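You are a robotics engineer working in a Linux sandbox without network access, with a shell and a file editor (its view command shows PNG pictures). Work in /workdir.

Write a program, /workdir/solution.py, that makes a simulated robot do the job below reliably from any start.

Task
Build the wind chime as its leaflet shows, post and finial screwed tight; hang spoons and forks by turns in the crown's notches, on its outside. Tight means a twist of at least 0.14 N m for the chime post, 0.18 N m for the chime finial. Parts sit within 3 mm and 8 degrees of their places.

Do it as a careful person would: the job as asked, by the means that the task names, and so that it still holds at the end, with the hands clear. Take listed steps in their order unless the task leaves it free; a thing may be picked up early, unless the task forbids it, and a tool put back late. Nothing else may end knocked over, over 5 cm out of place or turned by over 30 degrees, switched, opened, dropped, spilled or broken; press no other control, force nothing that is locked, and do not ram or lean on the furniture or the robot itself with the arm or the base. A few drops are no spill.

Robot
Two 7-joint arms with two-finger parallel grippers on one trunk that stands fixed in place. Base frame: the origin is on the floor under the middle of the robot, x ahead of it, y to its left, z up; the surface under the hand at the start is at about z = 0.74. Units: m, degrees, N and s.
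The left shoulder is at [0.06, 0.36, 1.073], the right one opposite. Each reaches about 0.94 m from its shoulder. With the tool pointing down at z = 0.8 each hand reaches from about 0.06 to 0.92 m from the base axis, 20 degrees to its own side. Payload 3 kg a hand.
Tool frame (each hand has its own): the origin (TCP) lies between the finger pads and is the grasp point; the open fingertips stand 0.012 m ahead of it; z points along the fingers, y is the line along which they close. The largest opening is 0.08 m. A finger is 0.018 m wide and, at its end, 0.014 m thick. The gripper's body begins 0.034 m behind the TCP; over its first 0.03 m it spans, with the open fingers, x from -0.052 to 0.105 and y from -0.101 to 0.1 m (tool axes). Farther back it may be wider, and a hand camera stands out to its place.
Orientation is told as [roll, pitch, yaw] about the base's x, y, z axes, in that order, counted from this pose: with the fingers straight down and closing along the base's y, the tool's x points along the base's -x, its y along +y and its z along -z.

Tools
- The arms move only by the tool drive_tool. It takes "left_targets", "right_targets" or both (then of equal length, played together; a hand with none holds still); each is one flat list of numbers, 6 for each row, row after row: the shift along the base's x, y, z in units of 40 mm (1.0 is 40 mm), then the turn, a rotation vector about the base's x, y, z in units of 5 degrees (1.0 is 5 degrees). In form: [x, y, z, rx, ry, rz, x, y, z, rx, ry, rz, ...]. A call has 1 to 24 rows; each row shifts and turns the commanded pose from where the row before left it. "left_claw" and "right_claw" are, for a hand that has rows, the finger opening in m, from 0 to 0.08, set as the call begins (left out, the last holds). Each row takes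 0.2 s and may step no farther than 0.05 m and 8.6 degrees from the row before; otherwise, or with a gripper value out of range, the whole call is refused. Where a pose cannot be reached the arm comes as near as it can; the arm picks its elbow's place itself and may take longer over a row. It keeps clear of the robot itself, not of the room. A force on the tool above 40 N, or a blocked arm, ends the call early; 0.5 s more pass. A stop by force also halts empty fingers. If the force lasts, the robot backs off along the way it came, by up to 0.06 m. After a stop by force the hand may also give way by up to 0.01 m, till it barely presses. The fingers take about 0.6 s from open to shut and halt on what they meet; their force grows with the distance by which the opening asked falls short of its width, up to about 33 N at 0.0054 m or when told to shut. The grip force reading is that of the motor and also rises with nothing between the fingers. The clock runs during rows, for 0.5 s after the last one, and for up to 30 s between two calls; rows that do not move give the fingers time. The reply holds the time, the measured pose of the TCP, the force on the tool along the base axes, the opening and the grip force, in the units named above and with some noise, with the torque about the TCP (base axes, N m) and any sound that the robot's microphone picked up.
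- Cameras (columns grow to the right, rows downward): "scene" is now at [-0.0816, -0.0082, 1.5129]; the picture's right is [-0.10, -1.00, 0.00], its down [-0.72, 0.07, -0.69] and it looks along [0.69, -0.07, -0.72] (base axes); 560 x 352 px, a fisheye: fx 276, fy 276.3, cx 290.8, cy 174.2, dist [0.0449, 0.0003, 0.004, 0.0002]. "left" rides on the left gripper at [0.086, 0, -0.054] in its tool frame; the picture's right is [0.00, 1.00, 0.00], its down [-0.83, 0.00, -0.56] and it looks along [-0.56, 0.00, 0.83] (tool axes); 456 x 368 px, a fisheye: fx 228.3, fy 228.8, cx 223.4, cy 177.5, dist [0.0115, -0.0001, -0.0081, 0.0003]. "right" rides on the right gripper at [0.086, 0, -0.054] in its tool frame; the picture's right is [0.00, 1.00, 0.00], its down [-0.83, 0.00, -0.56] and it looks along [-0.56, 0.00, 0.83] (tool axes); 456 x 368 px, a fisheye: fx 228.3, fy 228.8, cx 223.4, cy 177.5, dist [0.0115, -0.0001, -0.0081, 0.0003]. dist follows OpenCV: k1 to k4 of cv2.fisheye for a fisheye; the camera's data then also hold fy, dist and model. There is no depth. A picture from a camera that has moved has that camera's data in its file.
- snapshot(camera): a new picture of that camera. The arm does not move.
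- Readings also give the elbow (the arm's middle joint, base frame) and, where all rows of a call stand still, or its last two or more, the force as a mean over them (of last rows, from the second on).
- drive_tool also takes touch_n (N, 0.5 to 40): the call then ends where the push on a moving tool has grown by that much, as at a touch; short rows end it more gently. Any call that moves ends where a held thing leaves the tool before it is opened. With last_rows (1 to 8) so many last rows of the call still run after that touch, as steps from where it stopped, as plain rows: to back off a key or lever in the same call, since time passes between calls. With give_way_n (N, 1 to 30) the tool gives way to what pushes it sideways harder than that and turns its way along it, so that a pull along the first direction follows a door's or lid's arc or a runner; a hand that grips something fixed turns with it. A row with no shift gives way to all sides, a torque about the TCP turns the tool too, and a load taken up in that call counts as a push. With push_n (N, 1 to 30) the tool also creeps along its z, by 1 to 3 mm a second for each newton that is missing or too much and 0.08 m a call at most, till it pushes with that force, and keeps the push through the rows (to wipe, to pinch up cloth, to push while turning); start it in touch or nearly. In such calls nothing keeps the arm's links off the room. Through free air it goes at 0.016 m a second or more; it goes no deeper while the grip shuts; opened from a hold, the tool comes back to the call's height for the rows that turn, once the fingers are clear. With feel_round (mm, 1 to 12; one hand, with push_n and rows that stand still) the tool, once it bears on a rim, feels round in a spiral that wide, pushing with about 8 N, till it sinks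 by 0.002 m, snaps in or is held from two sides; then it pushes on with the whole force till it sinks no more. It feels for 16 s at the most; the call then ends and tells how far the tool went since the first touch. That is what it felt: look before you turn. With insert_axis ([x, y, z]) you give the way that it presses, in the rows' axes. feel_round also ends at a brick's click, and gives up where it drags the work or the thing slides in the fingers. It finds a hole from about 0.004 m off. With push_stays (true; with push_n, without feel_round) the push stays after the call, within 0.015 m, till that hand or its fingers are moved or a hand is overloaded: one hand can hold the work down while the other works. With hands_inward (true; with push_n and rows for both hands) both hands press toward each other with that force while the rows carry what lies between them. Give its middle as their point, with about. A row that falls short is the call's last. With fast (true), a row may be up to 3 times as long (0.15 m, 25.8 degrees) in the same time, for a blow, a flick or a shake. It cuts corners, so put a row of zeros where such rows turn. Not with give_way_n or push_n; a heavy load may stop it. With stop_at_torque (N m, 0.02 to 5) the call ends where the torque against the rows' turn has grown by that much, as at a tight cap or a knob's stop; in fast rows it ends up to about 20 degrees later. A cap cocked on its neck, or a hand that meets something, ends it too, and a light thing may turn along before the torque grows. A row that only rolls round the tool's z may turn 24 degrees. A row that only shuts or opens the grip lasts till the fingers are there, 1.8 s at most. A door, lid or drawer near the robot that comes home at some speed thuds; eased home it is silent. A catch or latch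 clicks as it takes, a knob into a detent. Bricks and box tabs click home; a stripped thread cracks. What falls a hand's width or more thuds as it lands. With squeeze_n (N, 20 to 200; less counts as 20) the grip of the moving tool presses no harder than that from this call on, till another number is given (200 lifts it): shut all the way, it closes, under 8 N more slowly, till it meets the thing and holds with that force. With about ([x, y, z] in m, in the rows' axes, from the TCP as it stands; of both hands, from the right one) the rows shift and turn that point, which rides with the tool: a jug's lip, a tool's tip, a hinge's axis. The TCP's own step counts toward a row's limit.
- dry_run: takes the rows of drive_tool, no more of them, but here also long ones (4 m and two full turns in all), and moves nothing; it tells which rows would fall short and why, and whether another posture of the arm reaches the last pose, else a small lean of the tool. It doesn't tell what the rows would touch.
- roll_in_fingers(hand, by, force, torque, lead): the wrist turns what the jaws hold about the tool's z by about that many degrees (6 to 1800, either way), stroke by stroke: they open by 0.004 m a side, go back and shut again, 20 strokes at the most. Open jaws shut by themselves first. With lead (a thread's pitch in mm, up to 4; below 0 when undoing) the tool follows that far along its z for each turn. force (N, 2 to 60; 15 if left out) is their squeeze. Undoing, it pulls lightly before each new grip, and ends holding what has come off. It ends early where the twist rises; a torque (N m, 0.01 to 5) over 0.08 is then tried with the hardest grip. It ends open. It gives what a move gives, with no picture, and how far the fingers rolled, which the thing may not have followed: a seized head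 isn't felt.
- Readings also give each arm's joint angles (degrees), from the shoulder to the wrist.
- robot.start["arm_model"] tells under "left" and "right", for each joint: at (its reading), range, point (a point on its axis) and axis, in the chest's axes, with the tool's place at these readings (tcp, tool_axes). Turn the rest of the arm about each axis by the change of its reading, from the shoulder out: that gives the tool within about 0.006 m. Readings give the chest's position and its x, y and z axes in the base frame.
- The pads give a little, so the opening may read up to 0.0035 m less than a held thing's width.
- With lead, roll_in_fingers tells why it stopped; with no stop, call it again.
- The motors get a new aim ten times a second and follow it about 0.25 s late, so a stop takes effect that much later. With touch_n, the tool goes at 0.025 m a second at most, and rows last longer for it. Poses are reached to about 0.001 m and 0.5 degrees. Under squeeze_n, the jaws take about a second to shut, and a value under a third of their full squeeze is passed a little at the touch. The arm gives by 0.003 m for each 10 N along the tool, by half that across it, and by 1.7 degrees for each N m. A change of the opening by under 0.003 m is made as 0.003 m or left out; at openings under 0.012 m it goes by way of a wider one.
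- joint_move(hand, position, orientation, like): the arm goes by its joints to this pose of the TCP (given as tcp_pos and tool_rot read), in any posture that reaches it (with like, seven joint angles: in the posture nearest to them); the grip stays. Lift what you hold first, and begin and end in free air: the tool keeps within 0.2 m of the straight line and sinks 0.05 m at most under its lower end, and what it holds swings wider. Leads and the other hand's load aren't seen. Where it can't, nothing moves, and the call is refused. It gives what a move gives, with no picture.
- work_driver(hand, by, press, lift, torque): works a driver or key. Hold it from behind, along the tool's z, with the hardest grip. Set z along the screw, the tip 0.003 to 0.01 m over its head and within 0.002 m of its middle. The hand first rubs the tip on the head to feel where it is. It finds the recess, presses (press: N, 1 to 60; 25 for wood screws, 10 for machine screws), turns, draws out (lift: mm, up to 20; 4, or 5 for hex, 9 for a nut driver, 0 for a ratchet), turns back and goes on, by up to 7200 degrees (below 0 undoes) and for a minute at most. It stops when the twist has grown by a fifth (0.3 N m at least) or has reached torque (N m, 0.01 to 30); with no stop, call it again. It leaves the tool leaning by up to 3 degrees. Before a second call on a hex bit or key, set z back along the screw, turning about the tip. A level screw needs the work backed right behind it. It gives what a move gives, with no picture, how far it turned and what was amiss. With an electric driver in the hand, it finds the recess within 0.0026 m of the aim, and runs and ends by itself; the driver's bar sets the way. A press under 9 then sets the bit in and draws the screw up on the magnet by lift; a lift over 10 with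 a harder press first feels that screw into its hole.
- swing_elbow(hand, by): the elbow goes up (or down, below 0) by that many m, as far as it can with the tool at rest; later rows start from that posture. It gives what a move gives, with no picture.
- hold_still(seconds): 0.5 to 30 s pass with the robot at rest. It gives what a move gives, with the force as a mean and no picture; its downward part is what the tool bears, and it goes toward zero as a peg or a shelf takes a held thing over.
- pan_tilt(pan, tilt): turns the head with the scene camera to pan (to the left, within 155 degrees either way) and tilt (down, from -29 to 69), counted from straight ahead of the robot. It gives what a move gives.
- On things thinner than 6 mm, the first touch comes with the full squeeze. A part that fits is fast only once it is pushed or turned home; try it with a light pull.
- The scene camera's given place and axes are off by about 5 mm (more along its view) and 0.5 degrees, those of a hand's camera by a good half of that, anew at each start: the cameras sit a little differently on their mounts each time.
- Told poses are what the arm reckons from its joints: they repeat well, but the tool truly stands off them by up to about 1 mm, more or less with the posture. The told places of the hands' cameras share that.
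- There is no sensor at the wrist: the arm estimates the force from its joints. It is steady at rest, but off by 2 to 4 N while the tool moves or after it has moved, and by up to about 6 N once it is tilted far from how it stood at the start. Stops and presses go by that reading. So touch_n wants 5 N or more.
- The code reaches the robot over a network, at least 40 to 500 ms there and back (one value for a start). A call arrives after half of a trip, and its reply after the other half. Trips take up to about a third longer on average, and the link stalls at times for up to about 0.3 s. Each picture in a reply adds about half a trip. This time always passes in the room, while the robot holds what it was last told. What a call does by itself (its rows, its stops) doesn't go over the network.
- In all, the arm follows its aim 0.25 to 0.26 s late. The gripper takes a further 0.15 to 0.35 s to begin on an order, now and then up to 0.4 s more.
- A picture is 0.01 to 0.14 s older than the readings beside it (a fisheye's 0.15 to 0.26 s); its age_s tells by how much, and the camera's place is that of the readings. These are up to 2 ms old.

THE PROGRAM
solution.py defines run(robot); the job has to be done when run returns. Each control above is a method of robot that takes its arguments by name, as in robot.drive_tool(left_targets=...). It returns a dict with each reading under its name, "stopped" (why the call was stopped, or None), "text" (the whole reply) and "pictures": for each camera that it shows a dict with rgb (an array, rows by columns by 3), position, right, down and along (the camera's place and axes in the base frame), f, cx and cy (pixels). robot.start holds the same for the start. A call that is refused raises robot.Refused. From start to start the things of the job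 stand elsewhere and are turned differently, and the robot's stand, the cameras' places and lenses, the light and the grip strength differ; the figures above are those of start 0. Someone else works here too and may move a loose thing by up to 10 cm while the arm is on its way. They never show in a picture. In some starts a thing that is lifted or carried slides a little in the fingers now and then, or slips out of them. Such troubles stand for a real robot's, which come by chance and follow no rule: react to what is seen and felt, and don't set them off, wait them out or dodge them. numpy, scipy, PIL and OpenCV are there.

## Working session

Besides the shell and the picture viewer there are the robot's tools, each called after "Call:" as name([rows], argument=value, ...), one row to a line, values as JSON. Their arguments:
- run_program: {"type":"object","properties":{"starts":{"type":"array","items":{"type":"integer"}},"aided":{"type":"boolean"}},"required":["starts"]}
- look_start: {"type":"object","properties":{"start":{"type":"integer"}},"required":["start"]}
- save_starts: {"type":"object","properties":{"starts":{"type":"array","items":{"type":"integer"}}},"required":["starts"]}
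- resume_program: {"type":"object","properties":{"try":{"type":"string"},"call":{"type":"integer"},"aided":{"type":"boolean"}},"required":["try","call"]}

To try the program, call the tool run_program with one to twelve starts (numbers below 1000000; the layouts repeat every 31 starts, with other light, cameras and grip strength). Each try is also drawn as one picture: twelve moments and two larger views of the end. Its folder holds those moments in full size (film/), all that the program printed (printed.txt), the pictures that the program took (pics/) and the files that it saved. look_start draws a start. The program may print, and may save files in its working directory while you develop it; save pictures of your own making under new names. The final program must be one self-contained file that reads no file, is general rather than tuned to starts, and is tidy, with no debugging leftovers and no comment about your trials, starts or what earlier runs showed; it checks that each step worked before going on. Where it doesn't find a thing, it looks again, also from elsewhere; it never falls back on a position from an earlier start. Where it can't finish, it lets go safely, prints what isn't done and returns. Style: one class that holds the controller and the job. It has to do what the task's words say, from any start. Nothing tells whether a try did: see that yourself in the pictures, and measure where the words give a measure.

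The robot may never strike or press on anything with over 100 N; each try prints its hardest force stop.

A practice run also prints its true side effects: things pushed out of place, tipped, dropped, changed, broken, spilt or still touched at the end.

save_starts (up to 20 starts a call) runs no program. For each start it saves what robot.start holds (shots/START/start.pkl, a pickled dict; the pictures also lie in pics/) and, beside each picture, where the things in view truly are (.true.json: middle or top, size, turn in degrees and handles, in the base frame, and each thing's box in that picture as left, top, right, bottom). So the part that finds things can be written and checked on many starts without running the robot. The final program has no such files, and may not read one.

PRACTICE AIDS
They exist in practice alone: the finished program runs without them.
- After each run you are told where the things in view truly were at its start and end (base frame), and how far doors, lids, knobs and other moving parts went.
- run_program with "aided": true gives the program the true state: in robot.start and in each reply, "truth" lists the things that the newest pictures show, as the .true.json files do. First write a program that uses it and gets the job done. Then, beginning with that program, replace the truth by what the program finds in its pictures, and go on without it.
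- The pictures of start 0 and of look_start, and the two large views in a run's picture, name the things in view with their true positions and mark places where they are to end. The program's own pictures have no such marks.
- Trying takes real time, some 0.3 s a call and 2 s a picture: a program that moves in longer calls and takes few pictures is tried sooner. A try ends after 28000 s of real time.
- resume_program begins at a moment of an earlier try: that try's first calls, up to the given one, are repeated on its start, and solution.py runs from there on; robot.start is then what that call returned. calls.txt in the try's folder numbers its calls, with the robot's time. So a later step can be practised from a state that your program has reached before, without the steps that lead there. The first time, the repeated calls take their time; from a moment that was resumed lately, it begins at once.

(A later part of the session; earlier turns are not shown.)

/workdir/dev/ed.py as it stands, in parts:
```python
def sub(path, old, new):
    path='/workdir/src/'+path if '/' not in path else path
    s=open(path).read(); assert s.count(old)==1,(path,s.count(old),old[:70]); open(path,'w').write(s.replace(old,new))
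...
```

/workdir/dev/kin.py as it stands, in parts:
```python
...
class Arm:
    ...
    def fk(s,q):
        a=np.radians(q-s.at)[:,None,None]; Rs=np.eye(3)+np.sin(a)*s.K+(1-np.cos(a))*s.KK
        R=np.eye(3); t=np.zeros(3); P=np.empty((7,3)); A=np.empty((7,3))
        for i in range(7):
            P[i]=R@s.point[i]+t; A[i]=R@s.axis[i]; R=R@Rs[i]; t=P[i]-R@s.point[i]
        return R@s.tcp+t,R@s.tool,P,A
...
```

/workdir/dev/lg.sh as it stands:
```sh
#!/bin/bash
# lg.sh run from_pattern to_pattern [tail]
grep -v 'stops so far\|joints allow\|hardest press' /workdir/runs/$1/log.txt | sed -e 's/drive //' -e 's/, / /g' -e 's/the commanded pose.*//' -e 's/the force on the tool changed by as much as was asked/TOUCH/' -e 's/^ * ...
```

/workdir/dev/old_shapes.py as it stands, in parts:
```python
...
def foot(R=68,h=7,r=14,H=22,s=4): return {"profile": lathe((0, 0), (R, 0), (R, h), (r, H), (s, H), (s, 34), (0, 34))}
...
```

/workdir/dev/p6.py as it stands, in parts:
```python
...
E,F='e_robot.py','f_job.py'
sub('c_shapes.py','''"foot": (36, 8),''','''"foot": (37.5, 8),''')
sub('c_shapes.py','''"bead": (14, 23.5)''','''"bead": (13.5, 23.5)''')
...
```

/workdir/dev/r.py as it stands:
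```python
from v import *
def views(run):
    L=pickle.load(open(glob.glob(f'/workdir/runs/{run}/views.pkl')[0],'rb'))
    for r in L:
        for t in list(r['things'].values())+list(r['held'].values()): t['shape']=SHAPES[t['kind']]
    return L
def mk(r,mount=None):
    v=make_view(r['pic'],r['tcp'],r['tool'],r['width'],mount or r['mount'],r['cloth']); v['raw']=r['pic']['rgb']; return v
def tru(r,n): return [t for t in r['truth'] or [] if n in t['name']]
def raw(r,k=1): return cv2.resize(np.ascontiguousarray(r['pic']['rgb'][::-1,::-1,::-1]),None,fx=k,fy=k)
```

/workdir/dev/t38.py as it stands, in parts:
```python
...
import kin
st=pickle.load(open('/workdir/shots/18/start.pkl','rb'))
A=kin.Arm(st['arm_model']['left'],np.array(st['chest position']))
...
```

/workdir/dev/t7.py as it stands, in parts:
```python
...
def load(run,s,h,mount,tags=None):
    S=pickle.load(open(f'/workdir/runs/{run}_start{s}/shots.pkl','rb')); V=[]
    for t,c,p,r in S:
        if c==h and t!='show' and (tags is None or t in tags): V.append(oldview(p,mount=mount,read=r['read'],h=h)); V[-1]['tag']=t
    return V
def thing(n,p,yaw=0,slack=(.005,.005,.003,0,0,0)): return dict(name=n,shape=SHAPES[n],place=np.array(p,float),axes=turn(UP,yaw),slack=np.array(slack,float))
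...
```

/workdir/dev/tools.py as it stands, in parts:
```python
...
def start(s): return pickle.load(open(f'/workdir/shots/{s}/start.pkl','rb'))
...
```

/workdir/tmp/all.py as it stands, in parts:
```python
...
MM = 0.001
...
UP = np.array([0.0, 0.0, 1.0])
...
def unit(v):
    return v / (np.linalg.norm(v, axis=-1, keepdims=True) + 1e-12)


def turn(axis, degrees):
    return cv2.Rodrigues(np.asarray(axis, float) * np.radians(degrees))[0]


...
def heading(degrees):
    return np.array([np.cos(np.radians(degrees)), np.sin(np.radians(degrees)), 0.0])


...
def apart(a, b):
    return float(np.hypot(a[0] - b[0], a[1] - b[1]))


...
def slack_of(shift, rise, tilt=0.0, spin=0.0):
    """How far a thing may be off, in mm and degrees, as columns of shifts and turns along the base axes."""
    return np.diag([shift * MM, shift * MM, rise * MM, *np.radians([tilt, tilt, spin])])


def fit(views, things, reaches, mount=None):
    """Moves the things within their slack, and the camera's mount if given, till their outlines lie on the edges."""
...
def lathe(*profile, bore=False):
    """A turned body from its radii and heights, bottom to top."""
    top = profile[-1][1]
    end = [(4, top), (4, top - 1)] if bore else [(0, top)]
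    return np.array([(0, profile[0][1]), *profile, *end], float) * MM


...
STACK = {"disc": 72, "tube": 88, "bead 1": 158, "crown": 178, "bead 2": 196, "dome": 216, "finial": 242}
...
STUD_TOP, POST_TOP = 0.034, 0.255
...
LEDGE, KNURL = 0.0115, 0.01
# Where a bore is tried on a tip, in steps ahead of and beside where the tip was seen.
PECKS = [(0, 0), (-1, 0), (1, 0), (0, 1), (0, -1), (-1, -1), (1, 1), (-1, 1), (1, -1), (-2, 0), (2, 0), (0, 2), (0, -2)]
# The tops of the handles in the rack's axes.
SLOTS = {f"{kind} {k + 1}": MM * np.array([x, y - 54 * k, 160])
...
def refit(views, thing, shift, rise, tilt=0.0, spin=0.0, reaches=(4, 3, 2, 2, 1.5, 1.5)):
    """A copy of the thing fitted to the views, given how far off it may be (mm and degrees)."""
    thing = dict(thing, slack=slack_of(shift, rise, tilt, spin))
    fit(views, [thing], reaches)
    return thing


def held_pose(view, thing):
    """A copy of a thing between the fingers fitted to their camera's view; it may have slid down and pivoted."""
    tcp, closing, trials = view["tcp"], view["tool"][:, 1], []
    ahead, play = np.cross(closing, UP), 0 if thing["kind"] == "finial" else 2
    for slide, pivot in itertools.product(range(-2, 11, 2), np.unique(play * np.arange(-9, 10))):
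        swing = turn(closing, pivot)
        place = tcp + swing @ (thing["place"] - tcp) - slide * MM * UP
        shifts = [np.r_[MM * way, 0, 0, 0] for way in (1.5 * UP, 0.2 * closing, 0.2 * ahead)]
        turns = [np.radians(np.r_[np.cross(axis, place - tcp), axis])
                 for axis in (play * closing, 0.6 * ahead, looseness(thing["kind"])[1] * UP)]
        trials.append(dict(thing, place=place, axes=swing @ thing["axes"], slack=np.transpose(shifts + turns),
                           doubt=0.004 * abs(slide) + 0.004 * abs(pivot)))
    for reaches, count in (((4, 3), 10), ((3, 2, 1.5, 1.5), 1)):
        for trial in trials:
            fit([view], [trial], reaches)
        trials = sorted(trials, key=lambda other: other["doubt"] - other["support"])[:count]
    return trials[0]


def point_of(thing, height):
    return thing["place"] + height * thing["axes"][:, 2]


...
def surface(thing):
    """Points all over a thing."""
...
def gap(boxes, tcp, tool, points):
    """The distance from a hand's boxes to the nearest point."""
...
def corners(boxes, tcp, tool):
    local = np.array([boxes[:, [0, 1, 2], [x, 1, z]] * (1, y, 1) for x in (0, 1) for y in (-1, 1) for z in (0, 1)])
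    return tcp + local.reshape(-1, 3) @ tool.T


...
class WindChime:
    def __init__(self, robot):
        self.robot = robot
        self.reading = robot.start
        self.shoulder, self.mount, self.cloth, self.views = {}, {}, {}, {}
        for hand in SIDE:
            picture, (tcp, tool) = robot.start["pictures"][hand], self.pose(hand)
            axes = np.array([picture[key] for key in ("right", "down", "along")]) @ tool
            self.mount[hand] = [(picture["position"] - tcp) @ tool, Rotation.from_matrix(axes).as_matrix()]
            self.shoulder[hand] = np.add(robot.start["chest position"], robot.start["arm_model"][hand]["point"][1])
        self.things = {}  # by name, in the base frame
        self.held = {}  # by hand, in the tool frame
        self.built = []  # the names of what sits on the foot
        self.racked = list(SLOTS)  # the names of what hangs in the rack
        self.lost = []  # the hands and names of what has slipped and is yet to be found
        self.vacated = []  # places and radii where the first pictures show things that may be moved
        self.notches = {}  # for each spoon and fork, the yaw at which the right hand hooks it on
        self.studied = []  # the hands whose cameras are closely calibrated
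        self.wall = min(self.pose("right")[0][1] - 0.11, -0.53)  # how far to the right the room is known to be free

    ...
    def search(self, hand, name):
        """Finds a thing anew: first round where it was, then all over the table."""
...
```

```bash
cd /workdir/dev; grep -B3 -A1 'leant' ../runs/027_start12/log.txt | cut -c1-170 | head -12; cat > t39.py <<'E'
from r import *
import kin,re
st=pickle.load(open('/workdir/shots/18/start.pkl','rb'))
FORE=MM*np.array([[(-55,55),(0,90),(-200,50)]])
def arm(sh,tcp,tool):
    z=tool[:,2]; span=tcp-0.207*z-sh
    span=span-0.088*unit(span-(span@z)*z); d=np.linalg.norm(span); side=unit(np.cross(UP,span))
    fore=turn(side,12+np.degrees(np.arccos(min((d*d+0.393**2-0.327**2)/(2*d*0.393),1))))@unit(span)
    return sh+span,fore,side
rows=[]
for f in sorted(glob.glob('/workdir/runs/030*/log.txt'))+['/workdir/runs/027_start12/log.txt']:
  wall=-9; L=views(f.split('/')[-2]); worst=[9,9,9,9]
  for l in open(f):
    if l.startswith('wall'): wall=float(l.split()[1])
    m=re.match(r'\s+\.(\d+) \w+ (\w) t\d+ \[(.*?)\] \[(.*?)\].* q (.*)',l)
    if not m: continue
    h='left' if m[2]=='l' else 'right'; tcp=np.array(eval(m[3])); tool=T.rpy(*eval(m[4])); q=np.array(m[5].split(),float)
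    A=kin.Arm(st['arm_model'][h],np.array(st['chest position'])); p,R,P,X=A.fk(q)
    w,fo,side=arm(P[1],tcp,tool); z=tool[:,2]
    bend=np.degrees(np.arctan2(np.cross(fo,z)@side,fo@z)); lat=np.degrees(np.arcsin(z@side)); ax=unit(np.cross(fo,z))
    rows.append((0,int(m[1]),h=='left',bend,lat,q[4],q[5],np.linalg.norm(w-P[5])*1000,np.degrees(np.arccos(abs(fo@X[4]))),np.degrees(np.arccos(ax@X[5])),tcp[2]))
    th=([r for r in L if r['n']<=int(m[1])] or L[:1])[-1]['things']
    pts=np.vstack([surface(t) for t in th.values() if t['kind'] in ('post','crown','dome','rack','spoon','fork')]+[np.zeros((1,3))])
    for j,(w_,f_,a_) in enumerate(((w,fo,ax),(P[5],X[4]*np.sign(X[4]@fo),X[5]))):
        fr=np.c_[np.cross(a_,f_),a_,f_]; g=gap(FORE,w_-0.04*a_,fr,pts)
        if g<0.01 and j==0: print('   ',m[1],h,round(g,3),round(bend),round(lat))
        worst[j]=min(worst[j],g)
        if h=='right': worst[2+j]=min(worst[2+j],corners(FORE,w_-0.04*a_,fr)[:,1].min()-(wall if wall>-9 else -0.55*(f.find('027')>0)-9*(f.find('027')<0)))
  print(f.split('/')[-2],wall,np.round(worst,3))
R=np.array(rows); np.set_printoptions(precision=0)
lo=R[R[:,10]<0.85]; print(np.percentile(lo[:,7:10],[50,90,99],axis=0))
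k=np.abs(R[:,4])<10; print(np.percentile((R[k,3]-R[k,6]),[1,10,50,90,99]))
E
python t39.py
```

```text
 #33 park right
      .34 drive r t53 [0.6601, -0.1212, 1.0501] [0.1, 0.0, -60.3] F [-1.4, 1.9, 0.4] Tz -0.08 w 0.0799 0.0 q 34 18 -15 98 5 64 79
      .35 drive r t56 [0.4802, -0.3669, 1.0465] [0.0, 0.0, -14.1] F [0.0, 1.3, -0.4] Tz 0.08 w 0.0799 0.0 q 26 -23 -26 144 -11 57 22
    >> 35 the right forearm leant on something, up to 25 N
    >> 35 stops so far: 1
--
 #35 park left
 #35 park right
      .36 drive r t57 [0.4807, -0.3656, 1.0502] [-0.1, 0.1, -14.2] F [-0.4, 0.7, 1.3] Tz -0.02 w 0.0799 0.1 q 26 -23 -25 144 -11 58 22
    >> 36 the right forearm leant on something, up to 20 N
    >> 36 stops so far: 1
      .37 drive r t58 [0.4789, -0.368, 1.0494] [-0.1, 0.1, -14.0] F [-1.6, 1.3, 0.2] Tz -0.06 w 0.0799 0.1 q 19 -22 -20 144 -9 58 20
    68 right 0.0 50 8
    70 right 0.0 49 8
    71 right 0.0 49 8
    72 right 0.0 49 8
    73 right 0.0 49 8
    74 right 0.0 49 8
    75 right 0.0 49 8
030_start14 -0.5899999999999997 [0.    0.    0.017 0.012]
030_start15 -0.5899999999999997 [0.03  0.03  0.017 0.017]
030_start16 -0.6449999999999998 [0.013 0.014 0.067 0.063]
030_start17 -0.6949999999999998 [0.011 0.024 0.083 0.087]
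    471 left 0.0 33 0
    473 left 0.0 32 0
    474 left 0.0 32 0
    475 left 0.0 32 0
    545 left 0.0 90 29
    547 left 0.0 87 29
    549 left 0.0 86 29
    554 left 0.0 90 28
    556 left 0.0 88 28
    558 left 0.0 87 28
    560 left 0.0 86 28
    561 left 0.0 87 28
    562 left 0.0 86 28
    563 left 0.0 86 28
    564 left 0.0 87 28
    565 left 0.0 88 28
030_start18 -0.5449999999999997 [ 0.     0.    -0.011 -0.011]
    368 left 0.01 42 0
    370 left 0.009 43 0
    371 left 0.009 43 0
    372 left 0.009 43 0
030_start19 -0.6449999999999998 [0.009 0.008 0.072 0.073]
    80 right 0.002 9 0
    87 right 0.0 32 0
    89 right 0.0 32 0
    90 right 0.0 32 0
    91 right 0.0 32 0
    92 right 0.0 23 -1
    93 right 0.0 24 -1
    109 right 0.008 32 9
    110 right 0.008 31 9
030_start20 -0.6499999999999998 [0.    0.    0.077 0.072]
030_start21 -0.5949999999999998 [0.03  0.03  0.022 0.017]
    384 left 0.005 37 0
    386 left 0.005 37 0
    387 left 0.005 37 0
    388 left 0.005 37 0
    389 left 0.005 37 0
030_start22 -0.6399999999999998 [0.005 0.015 0.049 0.043]
030_start23 -0.7449999999999999 [0.03  0.022 0.083 0.079]
    115 right 0.007 9 0
    120 right 0.001 34 0
    122 right 0.0 32 0
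    124 right 0.0 32 0
    125 right 0.0 32 0
    126 right 0.0 32 0
    127 right 0.004 24 0
    128 right 0.005 23 -1
    144 right 0.005 50 8
    146 right 0.005 50 8
    147 right 0.005 50 8
    148 right 0.005 50 8
030_start24 -0.6449999999999998 [0.    0.    0.072 0.072]
    87 right 0.0 41 16
    89 right 0.0 42 16
    90 right 0.0 42 16
    91 right 0.0 42 16
    92 right 0.0 42 16
    93 right 0.0 42 16
030_start25 -0.6449999999999998 [0.    0.    0.063 0.064]
027_start12 -9 [ 0.014  0.027 -0.022 -0.027]
[[ 16.   6.   8.]
 [ 51.  12.  17.]
 [ 94.  21. 145.]]
[-6. -2. -0.  0.  1.]
```

```bash
cd /workdir/dev; cat > t39.py <<'E'
from r import *
import kin,re
st=pickle.load(open('/workdir/shots/18/start.pkl','rb'))
FORE=MM*np.array([(0,0),(0,40),(0,75),(60,65),(120,50),(180,30),(240,0)])
def arm(sh,tcp,tool):
    z=tool[:,2]; span=tcp-0.207*z-sh
    span=span-0.088*unit(span-(span@z)*z); d=np.linalg.norm(span); side=unit(np.cross(UP,span))
    fore=turn(side,12+np.degrees(np.arccos(min((d*d+0.393**2-0.327**2)/(2*d*0.393),1))))@unit(span)
    return sh+span,fore,side
for f in sorted(glob.glob('/workdir/runs/030*/log.txt'))+['/workdir/runs/027_start12/log.txt']:
  wall=-9; L=views(f.split('/')[-2]); worst=[9,9,9,9]; last=-9
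  for l in open(f):
    if l.startswith('wall'): wall=float(l.split()[1])
    m=re.match(r'\s+\.(\d+) \w+ (\w) t\d+ \[(.*?)\] \[(.*?)\].* q (.*)',l)
    if not m: continue
    h='left' if m[2]=='l' else 'right'; tcp=np.array(eval(m[3])); tool=T.rpy(*eval(m[4])); q=np.array(m[5].split(),float)
    A=kin.Arm(st['arm_model'][h],np.array(st['chest position'])); p,R,P,X=A.fk(q)
    w,fo,side=arm(P[1],tcp,tool); z=tool[:,2]; ax=unit(np.cross(fo,z))
    th=([r for r in L if r['n']<=int(m[1])] or L[:1])[-1]['things']; G=[]
    for j,(w_,f_,a_) in enumerate(((w,fo,ax),(P[5],X[4]*np.sign(X[4]@fo),X[5]))):
        C=w_-FORE@[f_,a_]
        g=min([(spatial.distance.cdist(C,surface(t)).min()-0.055,n) for n,t in th.items() if t['kind'] in ('post','crown','dome','rack','spoon','fork')]+[(9,'')])
        G.append((round(float(g[0]),3),g[1])); worst[j]=min(worst[j],g[0])
        if h=='right': worst[2+j]=min(worst[2+j],C[:,1].min()-0.055-(wall if wall>-9 else -0.55*(f.find('027')>0)-9*(f.find('027')<0)))
    if min(G)[0]<0.006 and (int(m[1])>last+3 or m[1] in ('549','562')): print('   ',m[1],h,G,m[5]); last=int(m[1])
  print(f.split('/')[-2],np.round(worst,3))
E
python t39.py
```

```text
    70 right [(0.015, 'spoon 1'), (0.002, 'spoon 1')] 5 72 31 57 -26 52 -43
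    74 right [(0.015, 'spoon 1'), (0.002, 'spoon 1')] 5 72 31 57 -26 52 -43
030_start14 [0.015 0.002 0.033 0.028]
030_start15 [0.041 0.048 0.033 0.033]
030_start16 [0.026 0.027 0.076 0.079]
030_start17 [0.033 0.036 0.096 0.105]
    547 left [(-0.018, 'crown'), (-0.006, 'crown')] 24 59 -16 72 -18 85 -38
    549 left [(-0.018, 'crown'), (-0.003, 'crown')] 23 60 -15 70 -18 84 -38
    556 left [(-0.015, 'crown'), (0.009, 'crown')] 8 60 7 69 -34 91 -30
    560 left [(-0.021, 'crown'), (0.004, 'crown')] 8 63 7 67 -35 89 -29
    562 left [(-0.02, 'crown'), (0.004, 'crown')] 8 63 7 67 -35 89 -29
030_start18 [-0.021 -0.006  0.002  0.002]
030_start19 [0.021 0.021 0.085 0.078]
    87 right [(-0.0, 'fork 1'), (0.001, 'fork 1')] 12 70 14 59 -21 34 9
    91 right [(-0.0, 'fork 1'), (0.001, 'fork 1')] 12 70 14 59 -21 34 9
030_start20 [-0.    -0.001  0.093  0.088]
030_start21 [0.073 0.091 0.038 0.033]
030_start22 [0.018 0.026 0.058 0.05 ]
030_start23 [0.046 0.051 0.1   0.096]
030_start24 [0.011 0.01  0.088 0.088]
    87 right [(0.005, 'rack'), (0.0, 'fork 1')] -3 74 36 58 -25 44 -47
    91 right [(0.005, 'rack'), (0.0, 'fork 1')] -3 74 36 58 -25 45 -48
030_start25 [0.004 0.    0.073 0.08 ]
027_start12 [ 0.032  0.045 -0.006 -0.026]
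```

```bash
cd /workdir/dev; cat > t40.py <<'E'
from r import *
import re
for f in sorted(glob.glob('/workdir/runs/0[12]*/log.txt')+glob.glob('/workdir/runs/03*/log.txt')):
    ls=open(f).read().split('\n'); k=[i for i,l in enumerate(ls) if l.startswith('Trouble') and 'slipped' in l]
    if not k: continue
    try: L=views(f.split('/')[-2])
    except Exception: L=[]
    for i in k:
        name=ls[i].split('the ')[1].split(' slipped')[0]
        d=[l for l in ls[:i] if re.match(r'\s+\.\d+ ',l)][-1]; n=int(d.split()[0][1:]); st=[l for l in ls[:i] if re.match(r'\s*#\d+ ',l)][-1]
        T_=[(x['centre'],{k:v for k,v in x.items() if k in ('tilt','size')}) for r in L if r['n']>n for x in tru(r,name.split()[0])][:1]
        print(f.split('/')[-2],name,st.split()[1],re.search(r'\[.*?\]',d)[0],T_)
E
python t40.py
```

```text
027_start11 finial put_down [0.5972, -0.0853, 0.9013] [([0.777, 0.327, 0.753], {'size': [0.026, 0.026, 0.032], 'tilt': 90})]
027_start11 fork 4 find_on_post [0.4796, -0.4206, 1.1039] [([0.66, -0.002, 0.884], {'size': [0.021, 0.013, 0.138], 'tilt': 0})]
027_start12 finial put_down [0.6071, 0.1263, 0.8456] [([0.536, 0.086, 0.751], {'size': [0.026, 0.026, 0.032], 'tilt': 118})]
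027_start12 finial put_down [0.5411, 0.0868, 0.8235] [([0.554, 0.09, 0.751], {'size': [0.026, 0.026, 0.032], 'tilt': 118})]
027_start2 finial put_down [0.6578, 0.236, 0.8069] [([0.614, 0.127, 0.751], {'size': [0.026, 0.026, 0.032], 'tilt': 118})]
027_start2 bead 2 sight_tip [0.7076, 0.1379, 1.0323] [([-0.293, -0.498, 0.012], {'size': [0.024, 0.024, 0.02], 'tilt': 90})]
027_start3 fork 3 close_in [0.6333, -0.4191, 1.0221] [([0.603, -0.071, 0.884], {'size': [0.021, 0.013, 0.138], 'tilt': 0})]
027_start7 fork 4 close_in [0.7432, -0.3819, 1.0375] [([0.587, 0.044, 0.884], {'size': [0.021, 0.013, 0.138], 'tilt': 0})]
027_start8 finial sight_tip [0.6954, 0.2708, 0.9985] []
030_start18 tube close_in [0.7744, 0.3642, 0.8465] [([0.775, 0.365, 0.783], {'size': [0.016, 0.016, 0.07], 'tilt': 0})]
030_start23 finial put_down [0.7808, 0.2836, 0.8056] [([0.771, 0.268, 0.756], {'size': [0.026, 0.026, 0.032], 'tilt': 0})]
030_start23 bead 1 sight_tip [0.6722, 0.0521, 0.8538] [([0.677, 0.047, 0.758], {'size': [0.024, 0.024, 0.02], 'tilt': 0})]
030_start24 disc sight_tip [0.6787, 0.1412, 0.9475] [([0.681, 0.143, 0.771], {'size': [0.084, 0.084, 0.016], 'tilt': 22})]
```

```bash
cd /workdir/dev; cp -r ../src ../src_030; cat > p10.py <<'E'
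from ed import *
sub('c_shapes','''# Where a bore is tried on a tip, in steps ahead of and beside where the tip was seen.
PECKS = [(0, 0), (-1, 0), (1, 0), (0, 1), (0, -1), (-1, -1), (1, 1), (-1, 1), (1, -1), (-2, 0), (2, 0), (0, 2), (0, -2)]
''','''# Places round a guess, a step apart, the nearest first.
LATTICE = sorted((a * heading(0) + b * heading(60) for a in range(-3, 4) for b in range(-3, 4) if abs(a + b) < 4),
                 key=lambda place: round(place @ place))
''')
sub('d_room','''def held_pose(view, thing):''','''def best_fit(views, trials, last=(3, 2, 2)):
    """Fits several guesses at a thing, the better ones more closely, and gives the best."""
    for reaches, count in (((4, 3), 10), (last, 1)):
        for trial in trials:
            fit(views, [trial], reaches)
        trials = sorted(trials, key=lambda other: other["doubt"] - other["support"])[:count]
    return trials[0]


def relocate(views, thing, step, rise, tilt=0.0, spin=0.0, count=19):
    """Like refit, but from places some mm apart round about, since an outline may catch on the wrong edges."""
    return best_fit(views, [dict(thing, place=thing["place"] + step * MM * way, slack=slack_of(step, rise, tilt, spin),
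                                 doubt=0.02 * np.linalg.norm(way)) for way in LATTICE[:count]])


def held_pose(view, thing):''')
sub('d_room','''    for reaches, count in (((4, 3), 10), ((3, 2, 1.5, 1.5), 1)):
        for trial in trials:
            fit([view], [trial], reaches)
        trials = sorted(trials, key=lambda other: other["doubt"] - other["support"])[:count]
    return trials[0]
''','''    return best_fit([view], trials, (3, 2, 1.5, 1.5))
''')
E
cat ed.py; python p10.py; cat > t41.py <<'E'
from r import *
import time
t0=time.time()
for s in sys.argv[1:]:
  L=views('030_start'+s); out=[]
  for i,r in enumerate(L):
    if r['stage'].split('/')[-1].startswith('sight_tip') and L[i-1]['stage']==r['stage'] and not L[i-2]['stage']==r['stage']:
        name=r['held']['left']['name']; foot=dict(r['things']['foot']); height=STUD_TOP if name=='post' else POST_TOP
        length=0 if name=='post' else 0.012 if name=='finial' else min(POST_TOP-STACK[name]*MM,0.06)
        shape = dict(profile=lathe((3.9, (height - length) / MM), (3.9, height / MM))) if length else foot["shape"]
        V=[mk(L[i-1]),mk(r)]; th=dict(foot,shape=shape)
        a=refit(V,th,3,0.7,reaches=(5,4,3,2,1.5,1.5)); b=refit(V,relocate(V,th,2.5,0.7,count=37),1,0.7,reaches=(1.5,1.5))
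        out.append('%s %.1f %.2f/%.2f'%(name[:2],apart(a['place'],b['place'])*1000,a['support'],b['support']))
  print(s,*out,sep=' | ')
print(time.time()-t0)
E
python t41.py 14 15 16 17 18 19 20 21 22 23 24 25
```

```text
def sub(path, old, new):
    path='/workdir/src/'+path if '/' not in path else path
    s=open(path).read(); assert s.count(old)==1,(path,s.count(old),old[:70]); open(path,'w').write(s.replace(old,new))
def method(path, name, new):
    """replace a whole method (or function) by name"""
    import re
    path='/workdir/src/'+path; s=open(path).read()
    m=re.search(r'^( *)def %s\(' % name, s, re.M); ind=m.group(1)
    e=re.compile(r'^(?: {0,%d})\S' % len(ind), re.M).search(s, s.index('\n', m.start())+1)
    end=e.start() if e else len(s)
    tail=s[m.start():end]; blanks=tail[len(tail.rstrip('\n')):]
    open(path,'w').write(s[:m.start()]+(new.strip('\n')+blanks if new.strip() else '')+s[end:])Traceback (most recent call last):
  File "/workdir/dev/p10.py", line 2, in <module>
    sub('c_shapes','''# Where a bore is tried on a tip, in steps ahead of and beside where the tip was seen.
    ~~~^^^^^^^^^^^^^^^^^^^^^^^^^^^^^^^^^^^^^^^^^^^^^^^^^^^^^^^^^^^^^^^^^^^^^^^^^^^^^^^^^^^^^^^^^^^^^^^^^^^^^
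    PECKS = [(0, 0), (-1, 0), (1, 0), (0, 1), (0, -1), (-1, -1), (1, 1), (-1, 1), (1, -1), (-2, 0), (2, 0), (0, 2), (0, -2)]
    ^^^^^^^^^^^^^^^^^^^^^^^^^^^^^^^^^^^^^^^^^^^^^^^^^^^^^^^^^^^^^^^^^^^^^^^^^^^^^^^^^^^^^^^^^^^^^^^^^^^^^^^^^^^^^^^^^^^^^^^^
    ...<2 lines>...
                     key=lambda place: round(place @ place))
                     ^^^^^^^^^^^^^^^^^^^^^^^^^^^^^^^^^^^^^^^
    ''')
    ^^^^
  File "/workdir/dev/ed.py", line 3, in sub
    s=open(path).read(); assert s.count(old)==1,(path,s.count(old),old[:70]); open(path,'w').write(s.replace(old,new))
      ~~~~^^^^^^
FileNotFoundError: [Errno 2] No such file or directory: '/workdir/src/c_shapes'
Traceback (most recent call last):
  File "/workdir/dev/t41.py", line 12, in <module>
    a=refit(V,th,3,0.7,reaches=(5,4,3,2,1.5,1.5)); b=refit(V,relocate(V,th,2.5,0.7,count=37),1,0.7,reaches=(1.5,1.5))
                                                             ^^^^^^^^
NameError: name 'relocate' is not defined
```

```bash
cd /workdir/dev; cat > ed.py <<'E'
import re,glob
def _p(path): return glob.glob('/workdir/src/'+path.replace('.py','')+'*.py')[0]
def sub(path, old, new):
    path=_p(path); s=open(path).read(); assert s.count(old)==1,(path,s.count(old),old[:70]); open(path,'w').write(s.replace(old,new))
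def method(path, name, new):
    """replace a whole method (or function) by name"""
    path=_p(path); s=open(path).read()
    m=re.search(r'^( *)def %s\(' % name, s, re.M); ind=m.group(1)
    e=re.compile(r'^(?: {0,%d})\S' % len(ind), re.M).search(s, s.index('\n', m.start())+1)
    end=e.start() if e else len(s)
    tail=s[m.start():end]; blanks=tail[len(tail.rstrip('\n')):]
    open(path,'w').write(s[:m.start()]+(new.strip('\n')+blanks if new.strip() else '')+s[end:])
E
python p10.py; python t41.py 14 15 16 17 18 19 20 21 22 23 24 25
```

```text
14 | po 0.2 0.66/0.66 | di 0.1 0.63/0.63 | tu 0.1 0.60/0.59
15 | po 0.0 0.58/0.58 | po 0.1 0.59/0.58 | po 0.0 0.59/0.59 | po 0.1 0.59/0.59
16 | po 0.0 0.72/0.72 | di 0.0 0.69/0.70 | tu 0.1 0.64/0.66 | be 0.0 0.68/0.69 | cr 0.0 0.65/0.65 | be 0.0 0.67/0.67 | do 0.0 0.65/0.64 | fi 0.0 0.54/0.54
17 | po 0.0 0.69/0.69 | di 0.1 0.62/0.63 | tu 0.1 0.62/0.63 | be 0.0 0.64/0.64 | cr 0.1 0.55/0.58 | be 0.0 0.62/0.62 | do 0.0 0.65/0.65 | fi 0.1 0.57/0.56
18 | po 0.1 0.66/0.67 | di 0.0 0.65/0.66 | tu 0.0 0.67/0.68 | be 0.1 0.65/0.65 | cr 0.1 0.59/0.60 | be 0.0 0.61/0.61 | do 0.1 0.60/0.60 | fi 0.0 0.52/0.52
19 | po 0.1 0.66/0.66 | di 0.1 0.72/0.72 | tu 0.0 0.67/0.67 | be 0.0 0.69/0.70 | cr 0.0 0.39/0.39 | be 0.0 0.67/0.66 | do 0.0 0.67/0.67 | fi 0.0 0.61/0.61
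20 | po 0.0 0.58/0.58 | di 2.4 0.38/0.61 | di 0.1 0.57/0.57 | tu 0.1 0.58/0.58 | be 0.0 0.58/0.58 | cr 0.1 0.52/0.53 | be 0.0 0.57/0.58
21 | po 0.0 0.72/0.72 | di 4.3 0.52/0.70 | di 4.7 0.50/0.73 | di 5.9 0.44/0.73 | di 6.3 0.45/0.73
22 | po 0.0 0.71/0.71 | di 0.0 0.67/0.67 | tu 0.1 0.67/0.68 | be 0.0 0.69/0.70 | cr 0.1 0.64/0.64 | be 0.0 0.69/0.69 | do 0.0 0.63/0.64 | fi 0.0 0.60/0.61
23 | po 0.1 0.59/0.59 | di 0.0 0.62/0.62 | tu 0.1 0.60/0.60 | be 0.0 0.63/0.63 | cr 0.0 0.58/0.59 | be 1.6 0.48/0.59 | do 0.1 0.54/0.55 | fi 1.6 0.48/0.56
24 | po 0.1 0.67/0.68
25 | po 0.0 0.66/0.66 | di 0.0 0.63/0.63 | tu 0.0 0.64/0.64 | be 0.0 0.66/0.65 | cr 0.1 0.58/0.59 | be 0.0 0.57/0.57 | do 0.0 0.60/0.59 | fi 0.1 0.52/0.54
15.663026809692383
```

```bash
cd /workdir/dev; ./lg.sh 030_start16 'hang fork 4' 'XXX' 100 | grep -v '^view' | tail -22 | cut -c1-130; for s in 16 17 18 19 22 23 25; do echo $s $(grep -E '^  (hook|hung)' ../runs/030_start$s/log.txt | tr -d '[]' | awk '$1=="hook"{printf "%.1f ",$4} $1=="hung"{printf "(%.1f %.1f %.1f %.2f) ",$2,$3,$4,$NF}'); done; grep -h '  post \[' ../runs/030*/log.txt | tr '\n' ';'
```

```text
.701 r t1495 [0.7125 -0.248 1.034] [-0.1 -0.2 95.1] F [-1.0 -0.3 -1.6] Tz -0.15 w 0.0139 20.5 q 5 22 5 95 -2 64 -84
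.702 r t1500 [0.7133 -0.0473 1.0341] [-0.4 -0.4 -170.0] F [-0.3 -1.6 -0.8] Tz -0.03 w 0.0139 20.7 q 11 36 20 74 -12 72 -159
.703 r t1502 [0.713 -0.0131 1.0341] [-0.4 -0.4 -154.2] F [-0.2 -0.8 -1.0] Tz -0.07 w 0.0139 21.0 q 13 40 23 67 -14 75 -171
.704 r t1504 [0.7128 -0.0144 0.9736] [0.0 -0.1 -153.8] F [0.2 -0.1 0.1] Tz -0.12 w 0.0139 21.7 q 12 42 22 74 -16 67 -171
crown [0.6095 -0.0326 0.9181] 24.8 0.39
.706 r t1505 [0.6958 0.0076 0.969] [0.3 0.2 -155.1] F [-1.3 -0.8 0.6] Tz 0.01 w 0.0139 20.9 q 14 41 22 76 -16 66 -167
crown [0.6088 -0.0331 0.9176] 24.9 0.35
#707 check_held right
held [0.1 -0.3 -0.5] [0.7 -0.5 -1.3] 0.57
.709 r t1508 [0.6766 -0.0019 0.967] [-0.1 0.0 -155.1] F [-0.4 1.3 -0.9] Tz 0.0 w 0.0139 20.7 q 12 37 23 83 -15 63 -166
.710 r t1510 [0.6767 -0.0017 0.9514] [0.0 0.0 -155.1] F [0.3 0.4 1.7] Tz 0.03 w 0.0139 21.3 q 12 38 23 84 -16 61 -166
>> 710 stopped in row 11 (right hand): TOUCH; 
hook [-0.3761 0.2764 3.6082]
#710 release right
.711 r t1512 [0.6767 -0.0017 0.9514] [0.0 0.0 -155.1] F [0.4 0.5 1.4] Tz 0.03 w 0.0282 0.0 q 12 38 23 84 -16 61 -166
.712 r t1514 [0.6856 0.0023 0.9809] [-0.1 0.0 -155.1] F [-0.2 0.2 0.5] Tz -0.06 w 0.0282 0.0 q 13 38 23 79 -16 66 -167
hung [0.1351 -0.0197 0.2917] [0.0096 -0.0117 0.9999] 0.29
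#713 park right
.714 r t1515 [0.6857 0.0026 1.0703] [0.0 0.0 -155.1] F [0.7 0.1 -0.6] Tz 0.09 w 0.0282 0.1 q 13 36 24 71 -14 77 -168
.715 r t1521 [0.5368 -0.271 1.07] [0.0 -0.3 41.0] F [-1.1 0.0 -0.2] Tz -0.1 w 0.0282 0.1 q 1 -11 9 131 2 60 -32
.716 r t1523 [0.4995 -0.3394 1.0707] [0.1 0.0 0.0] F [-0.3 0.2 -0.1] Tz -0.12 w 0.0282 0.1 q -6 -19 8 138 3 60 0
.717 joint r t1524 [0.4211 -0.4489 1.0501] [0.0 -0.1 0.0] F [0.4 -0.4 0.9] Tz 0.03 w 0.0282 0.1 q -13 -30 -1 152 0 58 -14
16 0.0 (-0.6 0.5 -1.1 0.59) 0.3 (-2.0 0.4 -1.4 0.65) -0.4 (-1.5 -0.5 -0.6 0.68) 0.2 (-2.2 -0.1 -0.5 0.67) -0.2 (-0.5 0.5 -1.2 0.58) 0.2 (-0.3 -0.3 -1.4 0.62) 0.3 (-1.3 0.2 -1.2 0.62) 3.6 (0.1 -0.0 0.3 0.29)
17 -0.4 (-0.2 0.1 0.1 0.60) -0.1 (-0.1 0.3 0.4 0.62) 0.2 (-0.0 0.3 1.1 0.66) -0.5 (-0.8 0.1 0.9 0.69) 0.9 (0.4 0.4 -0.7 0.55) 0.4 (-0.2 0.2 -0.1 0.59) 0.1 (0.3 0.6 0.2 0.63) 0.2 (-0.5 -0.0 -0.7 0.63)
18 0.6 (0.2 0.2 0.6 0.62) -0.1 (-0.1 -0.1 0.4 0.63) -0.2 (0.2 0.2 1.2 0.66) -0.0 (-0.5 -0.2 -0.1 0.72) 0.2 (-0.1 -0.4 0.3 0.69) 0.5 (-0.2 -2.5 -0.6 0.58) -0.1 (0.0 0.0 -0.7 0.63) 0.1 (0.0 0.3 0.5 0.64)
19 -0.2 (0.1 0.1 0.7 0.59) -0.9 (-0.2 0.4 0.3 0.57) -0.2 (-0.1 -0.4 0.7 0.63) 0.5 (-1.4 -0.0 -0.3 0.66) 0.8 (0.4 0.3 0.6 0.54) 0.6 (0.0 -0.3 -0.1 0.55) 0.3 (0.6 0.2 -0.2 0.58) -1.0 (-0.8 -0.0 0.0 0.60)
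22 0.2 (-0.4 0.4 -0.6 0.54) -0.1 (-0.8 -0.2 -0.1 0.61) 0.8 (-1.4 0.5 -0.3 0.64) 0.3 (-1.2 0.6 0.5 0.64) -0.0 (-1.2 -0.0 -0.8 0.50) -0.5 (-0.1 0.4 -0.4 0.53) 0.1 (-0.9 0.4 -1.0 0.62) -0.2 (-1.6 0.5 -0.8 0.60)
23 -0.3 (-0.4 -0.1 0.8 0.64) -0.0 (0.2 0.1 -0.8 0.53) 1.1 (-0.0 0.3 0.9 0.63) 1.2 (-0.2 0.7 0.8 0.65) 1.4 (0.4 0.7 0.1 0.61) -0.2 (0.1 0.2 -0.0 0.50) 0.4 (0.3 0.1 0.1 0.57) 0.1 (0.0 -0.3 0.2 0.63)
25 0.1 (-0.5 -0.5 -0.3 0.57) -0.2 (-0.2 0.1 -0.1 0.62) 0.3 (-0.2 -0.2 1.5 0.63) -0.4 (-0.3 -0.1 0.5 0.67) 0.4 (-0.4 -0.8 -0.3 0.51) -0.3 (-0.3 -0.3 -0.7 0.54) -0.2 (-0.1 -0.1 -0.6 0.64) -0.1 (-1.2 -0.2 -0.7 0.57)
  post [-0.5047  0.0235  0.0817] 0.6 0.65;  post [-0.0312  0.3625 -0.385 ] 0.67 0.67;  post [ 2.2072 -2.5639  1.7848] 0.6 0.19;  post [-1.1617 -1.4129  1.2094] 0.64 0.52;  post [-0.3075  0.0786 -0.2587] 0.66 0.71;  post [ 1.792  -1.5657 -6.0619] 0.31 0.52;  post [-0.4212 -0.4022  3.4876] 0.63 0.59;  post [-1.2472 -0.1378  0.5685] 0.64 0.68;  post [-0.0485 -1.0305 -0.5598] 0.58 0.57;  post [-1.9971 -0.6306  1.4727] 0.62 0.64;  post [-1.2153 -0.4886  0.6294] 0.61 0.65;
```

```bash
cd /workdir/dev; ./lg.sh 030_start17 'straddle' 'stack_part' 100 | cut -c1-150 | grep -v '^view' | head -30; for s in 14 16 17 18 19 20 21 22 23 24 25; do grep '^twist' ../runs/030_start$s/log.txt | python -c "
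import sys,re
print($s,[ [float(x.split(',')[2].strip(' ])')) for x in re.findall(r'array\(\[(.*?)\]',l)][1::2] for l in sys.stdin])"; done
```

```text
#147 straddle 0.243
.148 l t284 [0.6063 -0.0857 1.0305] [0.2 -0.2 -39.3] F [-1.3 0.4 -0.2] Tz -0.01 w 0.0447 0.1 q 23 32 22 82 -12 69 6
.149 l t287 [0.6078 -0.0854 0.9836] [-0.1 0.3 -39.3] F [-0.6 1.2 0.6] Tz 0.0 w 0.0447 0.1 q 23 34 21 84 -13 64 7
.150 l t288 [0.6076 -0.0866 0.9835] [-0.1 0.3 -39.3] F [-0.1 1.4 0.8] Tz 0.05 w 0.0447 0.1 q 23 34 21 84 -13 64 7
.151 l t289 [0.607 -0.0858 0.9835] [-0.1 0.3 -39.3] F [-0.4 0.9 0.2] Tz 0.06 w 0.0447 0.1 q 23 34 21 85 -13 64 7
#151 roll post 1150
.152 roll_ l t353 [0.6086 -0.088 0.9816] [0.0 0.3 110.4] F [-0.1 0.5 0.3] Tz 0.05 w 0.0148 0.0 q 5 42 46 83 -32 68 -194
>> 152 fingers rolled: 1110.0
>> 152 strokes: 7
.153 l t356 [0.6087 -0.0869 1.0308] [0.0 0.3 110.4] F [0.7 0.4 0.3] Tz 0.06 w 0.0148 0.1 q 5 40 48 80 -30 73 -195
#153 tighten_post
#153 park left
.154 l t357 [0.6084 -0.0881 1.0706] [0.0 0.4 110.4] F [2.0 0.6 -1.5] Tz 0.11 w 0.0148 0.1 q 6 39 49 76 -28 78 -196
.155 l t363 [0.5368 0.1986 1.0698] [0.0 0.0 -82.9] F [0.9 -0.4 0.0] Tz 0.06 w 0.0148 0.0 q -15 -9 32 127 5 60 -68
.156 l t366 [0.5007 0.3413 1.0702] [0.2 -0.2 0.0] F [-0.9 1.5 -1.0] Tz 0.2 w 0.0148 0.2 q -29 -21 30 138 12 61 -7
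.157 joint l t368 [0.42 0.4495 1.0506] [0.0 -0.1 0.1] F [0.1 0.5 -1.2] Tz 0.07 w 0.0148 0.0 q -14 -30 0 152 0 58 -14
.158 l t370 [0.4193 0.4496 1.0931] [0.0 -0.1 0.2] F [0.6 0.5 -0.9] Tz 0.11 w 0.0398 0.1 q -14 -33 0 147 0 66 -14
.159 l t375 [0.5189 -0.1509 1.0934] [-0.2 -0.1 -144.4] F [-0.1 1.1 -1.5] Tz 0.14 w 0.0398 0.2 q 30 27 24 81 -11 75 -90
.160 l t378 [0.5336 -0.1386 0.9436] [0.3 72.2 -144.0] F [-0.3 -0.5 -1.1] Tz -0.01 w 0.0398 0.0 q 60 43 4 88 -73 86 -49
.161 l t380 [0.5589 -0.1207 0.814] [0.3 72.1 -144.0] F [0.8 -1.6 -0.8] Tz 0.09 w 0.0398 0.0 q 58 57 2 82 -76 80 -42
chime [-0.3 -2.5 -0.1] 0.64
.163 l t384 [0.6048 -0.0887 0.7946] [-1.0 71.8 -145.1] F [0.1 -0.7 -0.2] Tz -0.04 w 0.0398 0.0 q 54 60 0 80 -78 76 -42
.164 l t386 [0.6038 -0.0886 0.7956] [-0.9 71.8 -145.1] F [-0.3 -0.5 -1.0] Tz -0.09 w 0.0398 0.1 q 54 59 0 81 -78 76 -42
.165 l t387 [0.6038 -0.0885 0.7956] [-0.9 71.8 -145.1] F [-0.4 -0.5 -1.0] Tz -0.09 w 0.0398 0.1 q 54 59 0 81 -78 76 -42
.167 l t390 [0.6043 -0.0884 0.7959] [-0.6 71.8 -144.8] F [0.0 -1.3 3.0] Tz -0.14 w 0.0245 33.1 q 54 59 0 81 -78 76 -42
.168 l t395 [0.6027 -0.0855 0.7957] [0.5 71.7 176.9] F [1.1 -2.1 0.9] Tz 0.43 w 0.0245 33.5 q 54 47 -9 104 -122 48 -22
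.170 l t399 [0.6027 -0.0854 0.7957] [0.5 71.7 176.4] F [0.4 -1.0 -1.3] Tz 0.21 w 0.0405 0.1 q 54 47 -9 104 -123 48 -22
twist (array([0.6 -1.6 -1. ]) array([0.37 -0.13 0.43])) (array([0.3 -1.1 -1.5]) array([0.34 -0.19 0.22]))
.172 l t403 [0.6035 -0.0888 0.7947] [-0.1 72.1 -144.4] F [0.6 1.5 -1.7] Tz -0.23 w 0.0405 0.1 q 55 59 -1 81 -78 76 -42
.173 l t405 [0.6036 -0.0889 0.7949] [0.0 72.1 -144.4] F [0.6 1.5 -1.6] Tz -0.24 w 0.0405 0.2 q 55 59 -1 81 -78 76 -41
14 [[1.01, 0.7], [0.76, 0.66]]
16 [[0.01, -0.1], [0.02, -0.03]]
17 [[0.43, 0.22], [0.24, -0.01]]
18 [[-0.15, -0.28], [-0.27, -0.36]]
19 [[0.4, 0.19], [0.43, 0.39]]
20 [[-0.13, -0.18], [0.13, -0.03]]
21 [[-0.14, -0.27], [-0.27, -0.45]]
22 [[-0.13, -0.23], [0.29, -0.02]]
23 [[0.11, 0.05], [0.24, 0.21]]
24 [[-0.01, -0.07], [0.1, -0.05]]
25 [[0.44, 0.09], [0.21, 0.05]]
```

```bash
cd /workdir/dev; ./lg.sh 030_start16 'set_on_thread finial' 'count_notches' 200 | grep -v '^view\|close\|cand' | awk '/sunk/{f=1} f' | cut -c1-140 | grep -v '^\.[0-9]* l' | head -50; cat > t42.py <<'E'
from r import *
for s in '14 16 17 18 19 20 21 22 23 24 25'.split():
  L=views('030_start'+s); k=[i for i,r in enumerate(L) if r['stage'].endswith('tighten_post')]; r=L[k[-1]]; v=mk(r)
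  post=r['things']['post']
  foot=relocate([v],dict(r['things']['foot']),3,0.1,count=37)
  sock=dict(post,shape=dict(profile=post['shape']['profile']))
  F=[refit([v],dict(post,place=point_of(foot,(22+g)*MM)),0.7,1,0,0,(2,1.5,1.5)) for g in (0,2,4,6)]
  b=max(F,key=lambda t:t['support'])
  print(s,((foot['place']-r['things']['foot']['place'])*1000).round(1),round(foot['support'],2),((b['place']-point_of(foot,0.022))*1000).round(1),[round(t['support'],2) for t in F])
E
python t42.py
```

```text
sunk [0. 0. 4.0976]
#448 release left
#450 straddle 0.26
#455 roll finial 1080
.456 roll_ l t859 [0.6067 -0.0306 0.997] [0.2 0.2 144.2] F [0.4 -0.5 -1.1] Tz -0.13 w 0.0391 0.0 q -1 33 45 94 -25 64 -165
>> 456 fingers rolled: 1080.0
>> 456 strokes: 7
#456 roll finial 1080
.457 roll_ l t919 [0.606 -0.0302 0.9949] [0.2 0.2 113.3] F [1.3 -1.0 -0.3] Tz -0.08 w 0.0391 0.1 q -3 34 47 94 -27 64 -195
>> 457 fingers rolled: 930.0
>> 457 strokes: 6
#457 roll finial 1080
.458 roll_ l t990 [0.6064 -0.031 0.9937] [0.1 -0.9 -63.5] F [-0.2 -1.2 -0.1] Tz -0.19 w 0.0397 0.1 q 20 26 18 96 -9 59 -23
>> 458 fingers rolled: 539.0
>> 458 strokes: 9
#458 roll finial 1080
.459 roll_ l t1056 [0.6061 -0.0302 0.9934] [0.0 1.4 106.0] F [-0.5 -0.3 -0.4] Tz -0.17 w 0.0406 0.1 q -4 34 48 95 -27 62 -202
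>> 459 fingers rolled: 910.0
>> 459 strokes: 8
Trouble: the finial does not go down its thread
#460 recover
#460 park left
.464 joint l t1069 [0.4196 0.4505 1.0503] [0.0 -0.1 -0.3] F [0.1 -1.2 0.6] Tz -0.28 w 0.0406 0.1 q -14 -30 -1 152 0 58 -14
#464 park right
#464 find_lost
#464 fit_finial
#464 straddle 0.26
#467 roll finial 1080
.468 roll_ l t1124 [0.6062 -0.0301 1.0006] [0.0 -0.1 -115.5] F [0.1 0.2 0.5] Tz -0.12 w 0.0394 0.1 q 8 29 33 94 -17 62 -70
>> 468 fingers rolled: 233.0
>> 468 strokes: 7
>> 468 stopped: it turns too hard or the strokes slip at about 0.31 N m
#469 finial_gap
gap (np.float64(0.7198898830006882) np.float64(0.002))
#470 straddle 0.254
#476 roll finial 180
.477 roll_ l t1147 [0.6062 -0.0303 0.9948] [0.1 0.1 -39.6] F [0.8 -1.1 0.8] Tz -0.25 w 0.0391 0.0 q 18 27 21 94 -11 61 3
>> 477 fingers rolled: 2.0
>> 477 strokes: 2
>> 477 stopped: the twist at the wrist rose to the torque asked for
#478 park left
.481 joint l t1154 [0.4203 0.4501 1.0501] [0.0 0.1 -0.1] F [-0.3 0.1 1.9] Tz -0.18 w 0.0391 0.0 q -13 -30 -1 152 0 58 -14
#481 count_notches
14 [-1.  -0.1  0. ] 0.64 [ 0.2  0.  -0.1] [0.64, 0.63, 0.55, 0.54]
16 [-0.5 -0.5  0. ] 0.69 [-0.1  0.4 -0.1] [0.67, 0.64, 0.55, 0.54]
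17 [-3.8  2.6 -0.1] 0.64 [-0.1 -0.6 -0.2] [0.65, 0.62, 0.54, 0.52]
18 [-1.4  0.2 -0.1] 0.67 [-0.1 -0.5  0.1] [0.37, 0.35, 0.25, 0.24]
19 [ 0.6 -0.6  0.1] 0.68 [-0.3  0.1 -0. ] [0.71, 0.69, 0.6, 0.59]
20 [ 4. -2. -0.] 0.6 [-0.5 -0.2 -0.3] [0.64, 0.61, 0.54, 0.52]
21 [-3.3  0.4 -0.2] 0.64 [-0.6 -0.3 -0.2] [0.69, 0.66, 0.59, 0.59]
22 [-0.5 -0.1 -0. ] 0.66 [-0.7 -0.1 -0.1] [0.67, 0.61, 0.57, 0.55]
23 [-0.4  0.2  0. ] 0.6 [-0.3 -0.8  0.1] [0.49, 0.47, 0.4, 0.35]
24 [-2.4 -0.2 -0. ] 0.65 [-0.1 -0.5  0. ] [0.64, 0.63, 0.55, 0.54]
25 [-0.2  0.2 -0. ] 0.63 [-0.6 -0.5 -0.1] [0.65, 0.6, 0.54, 0.51]
```

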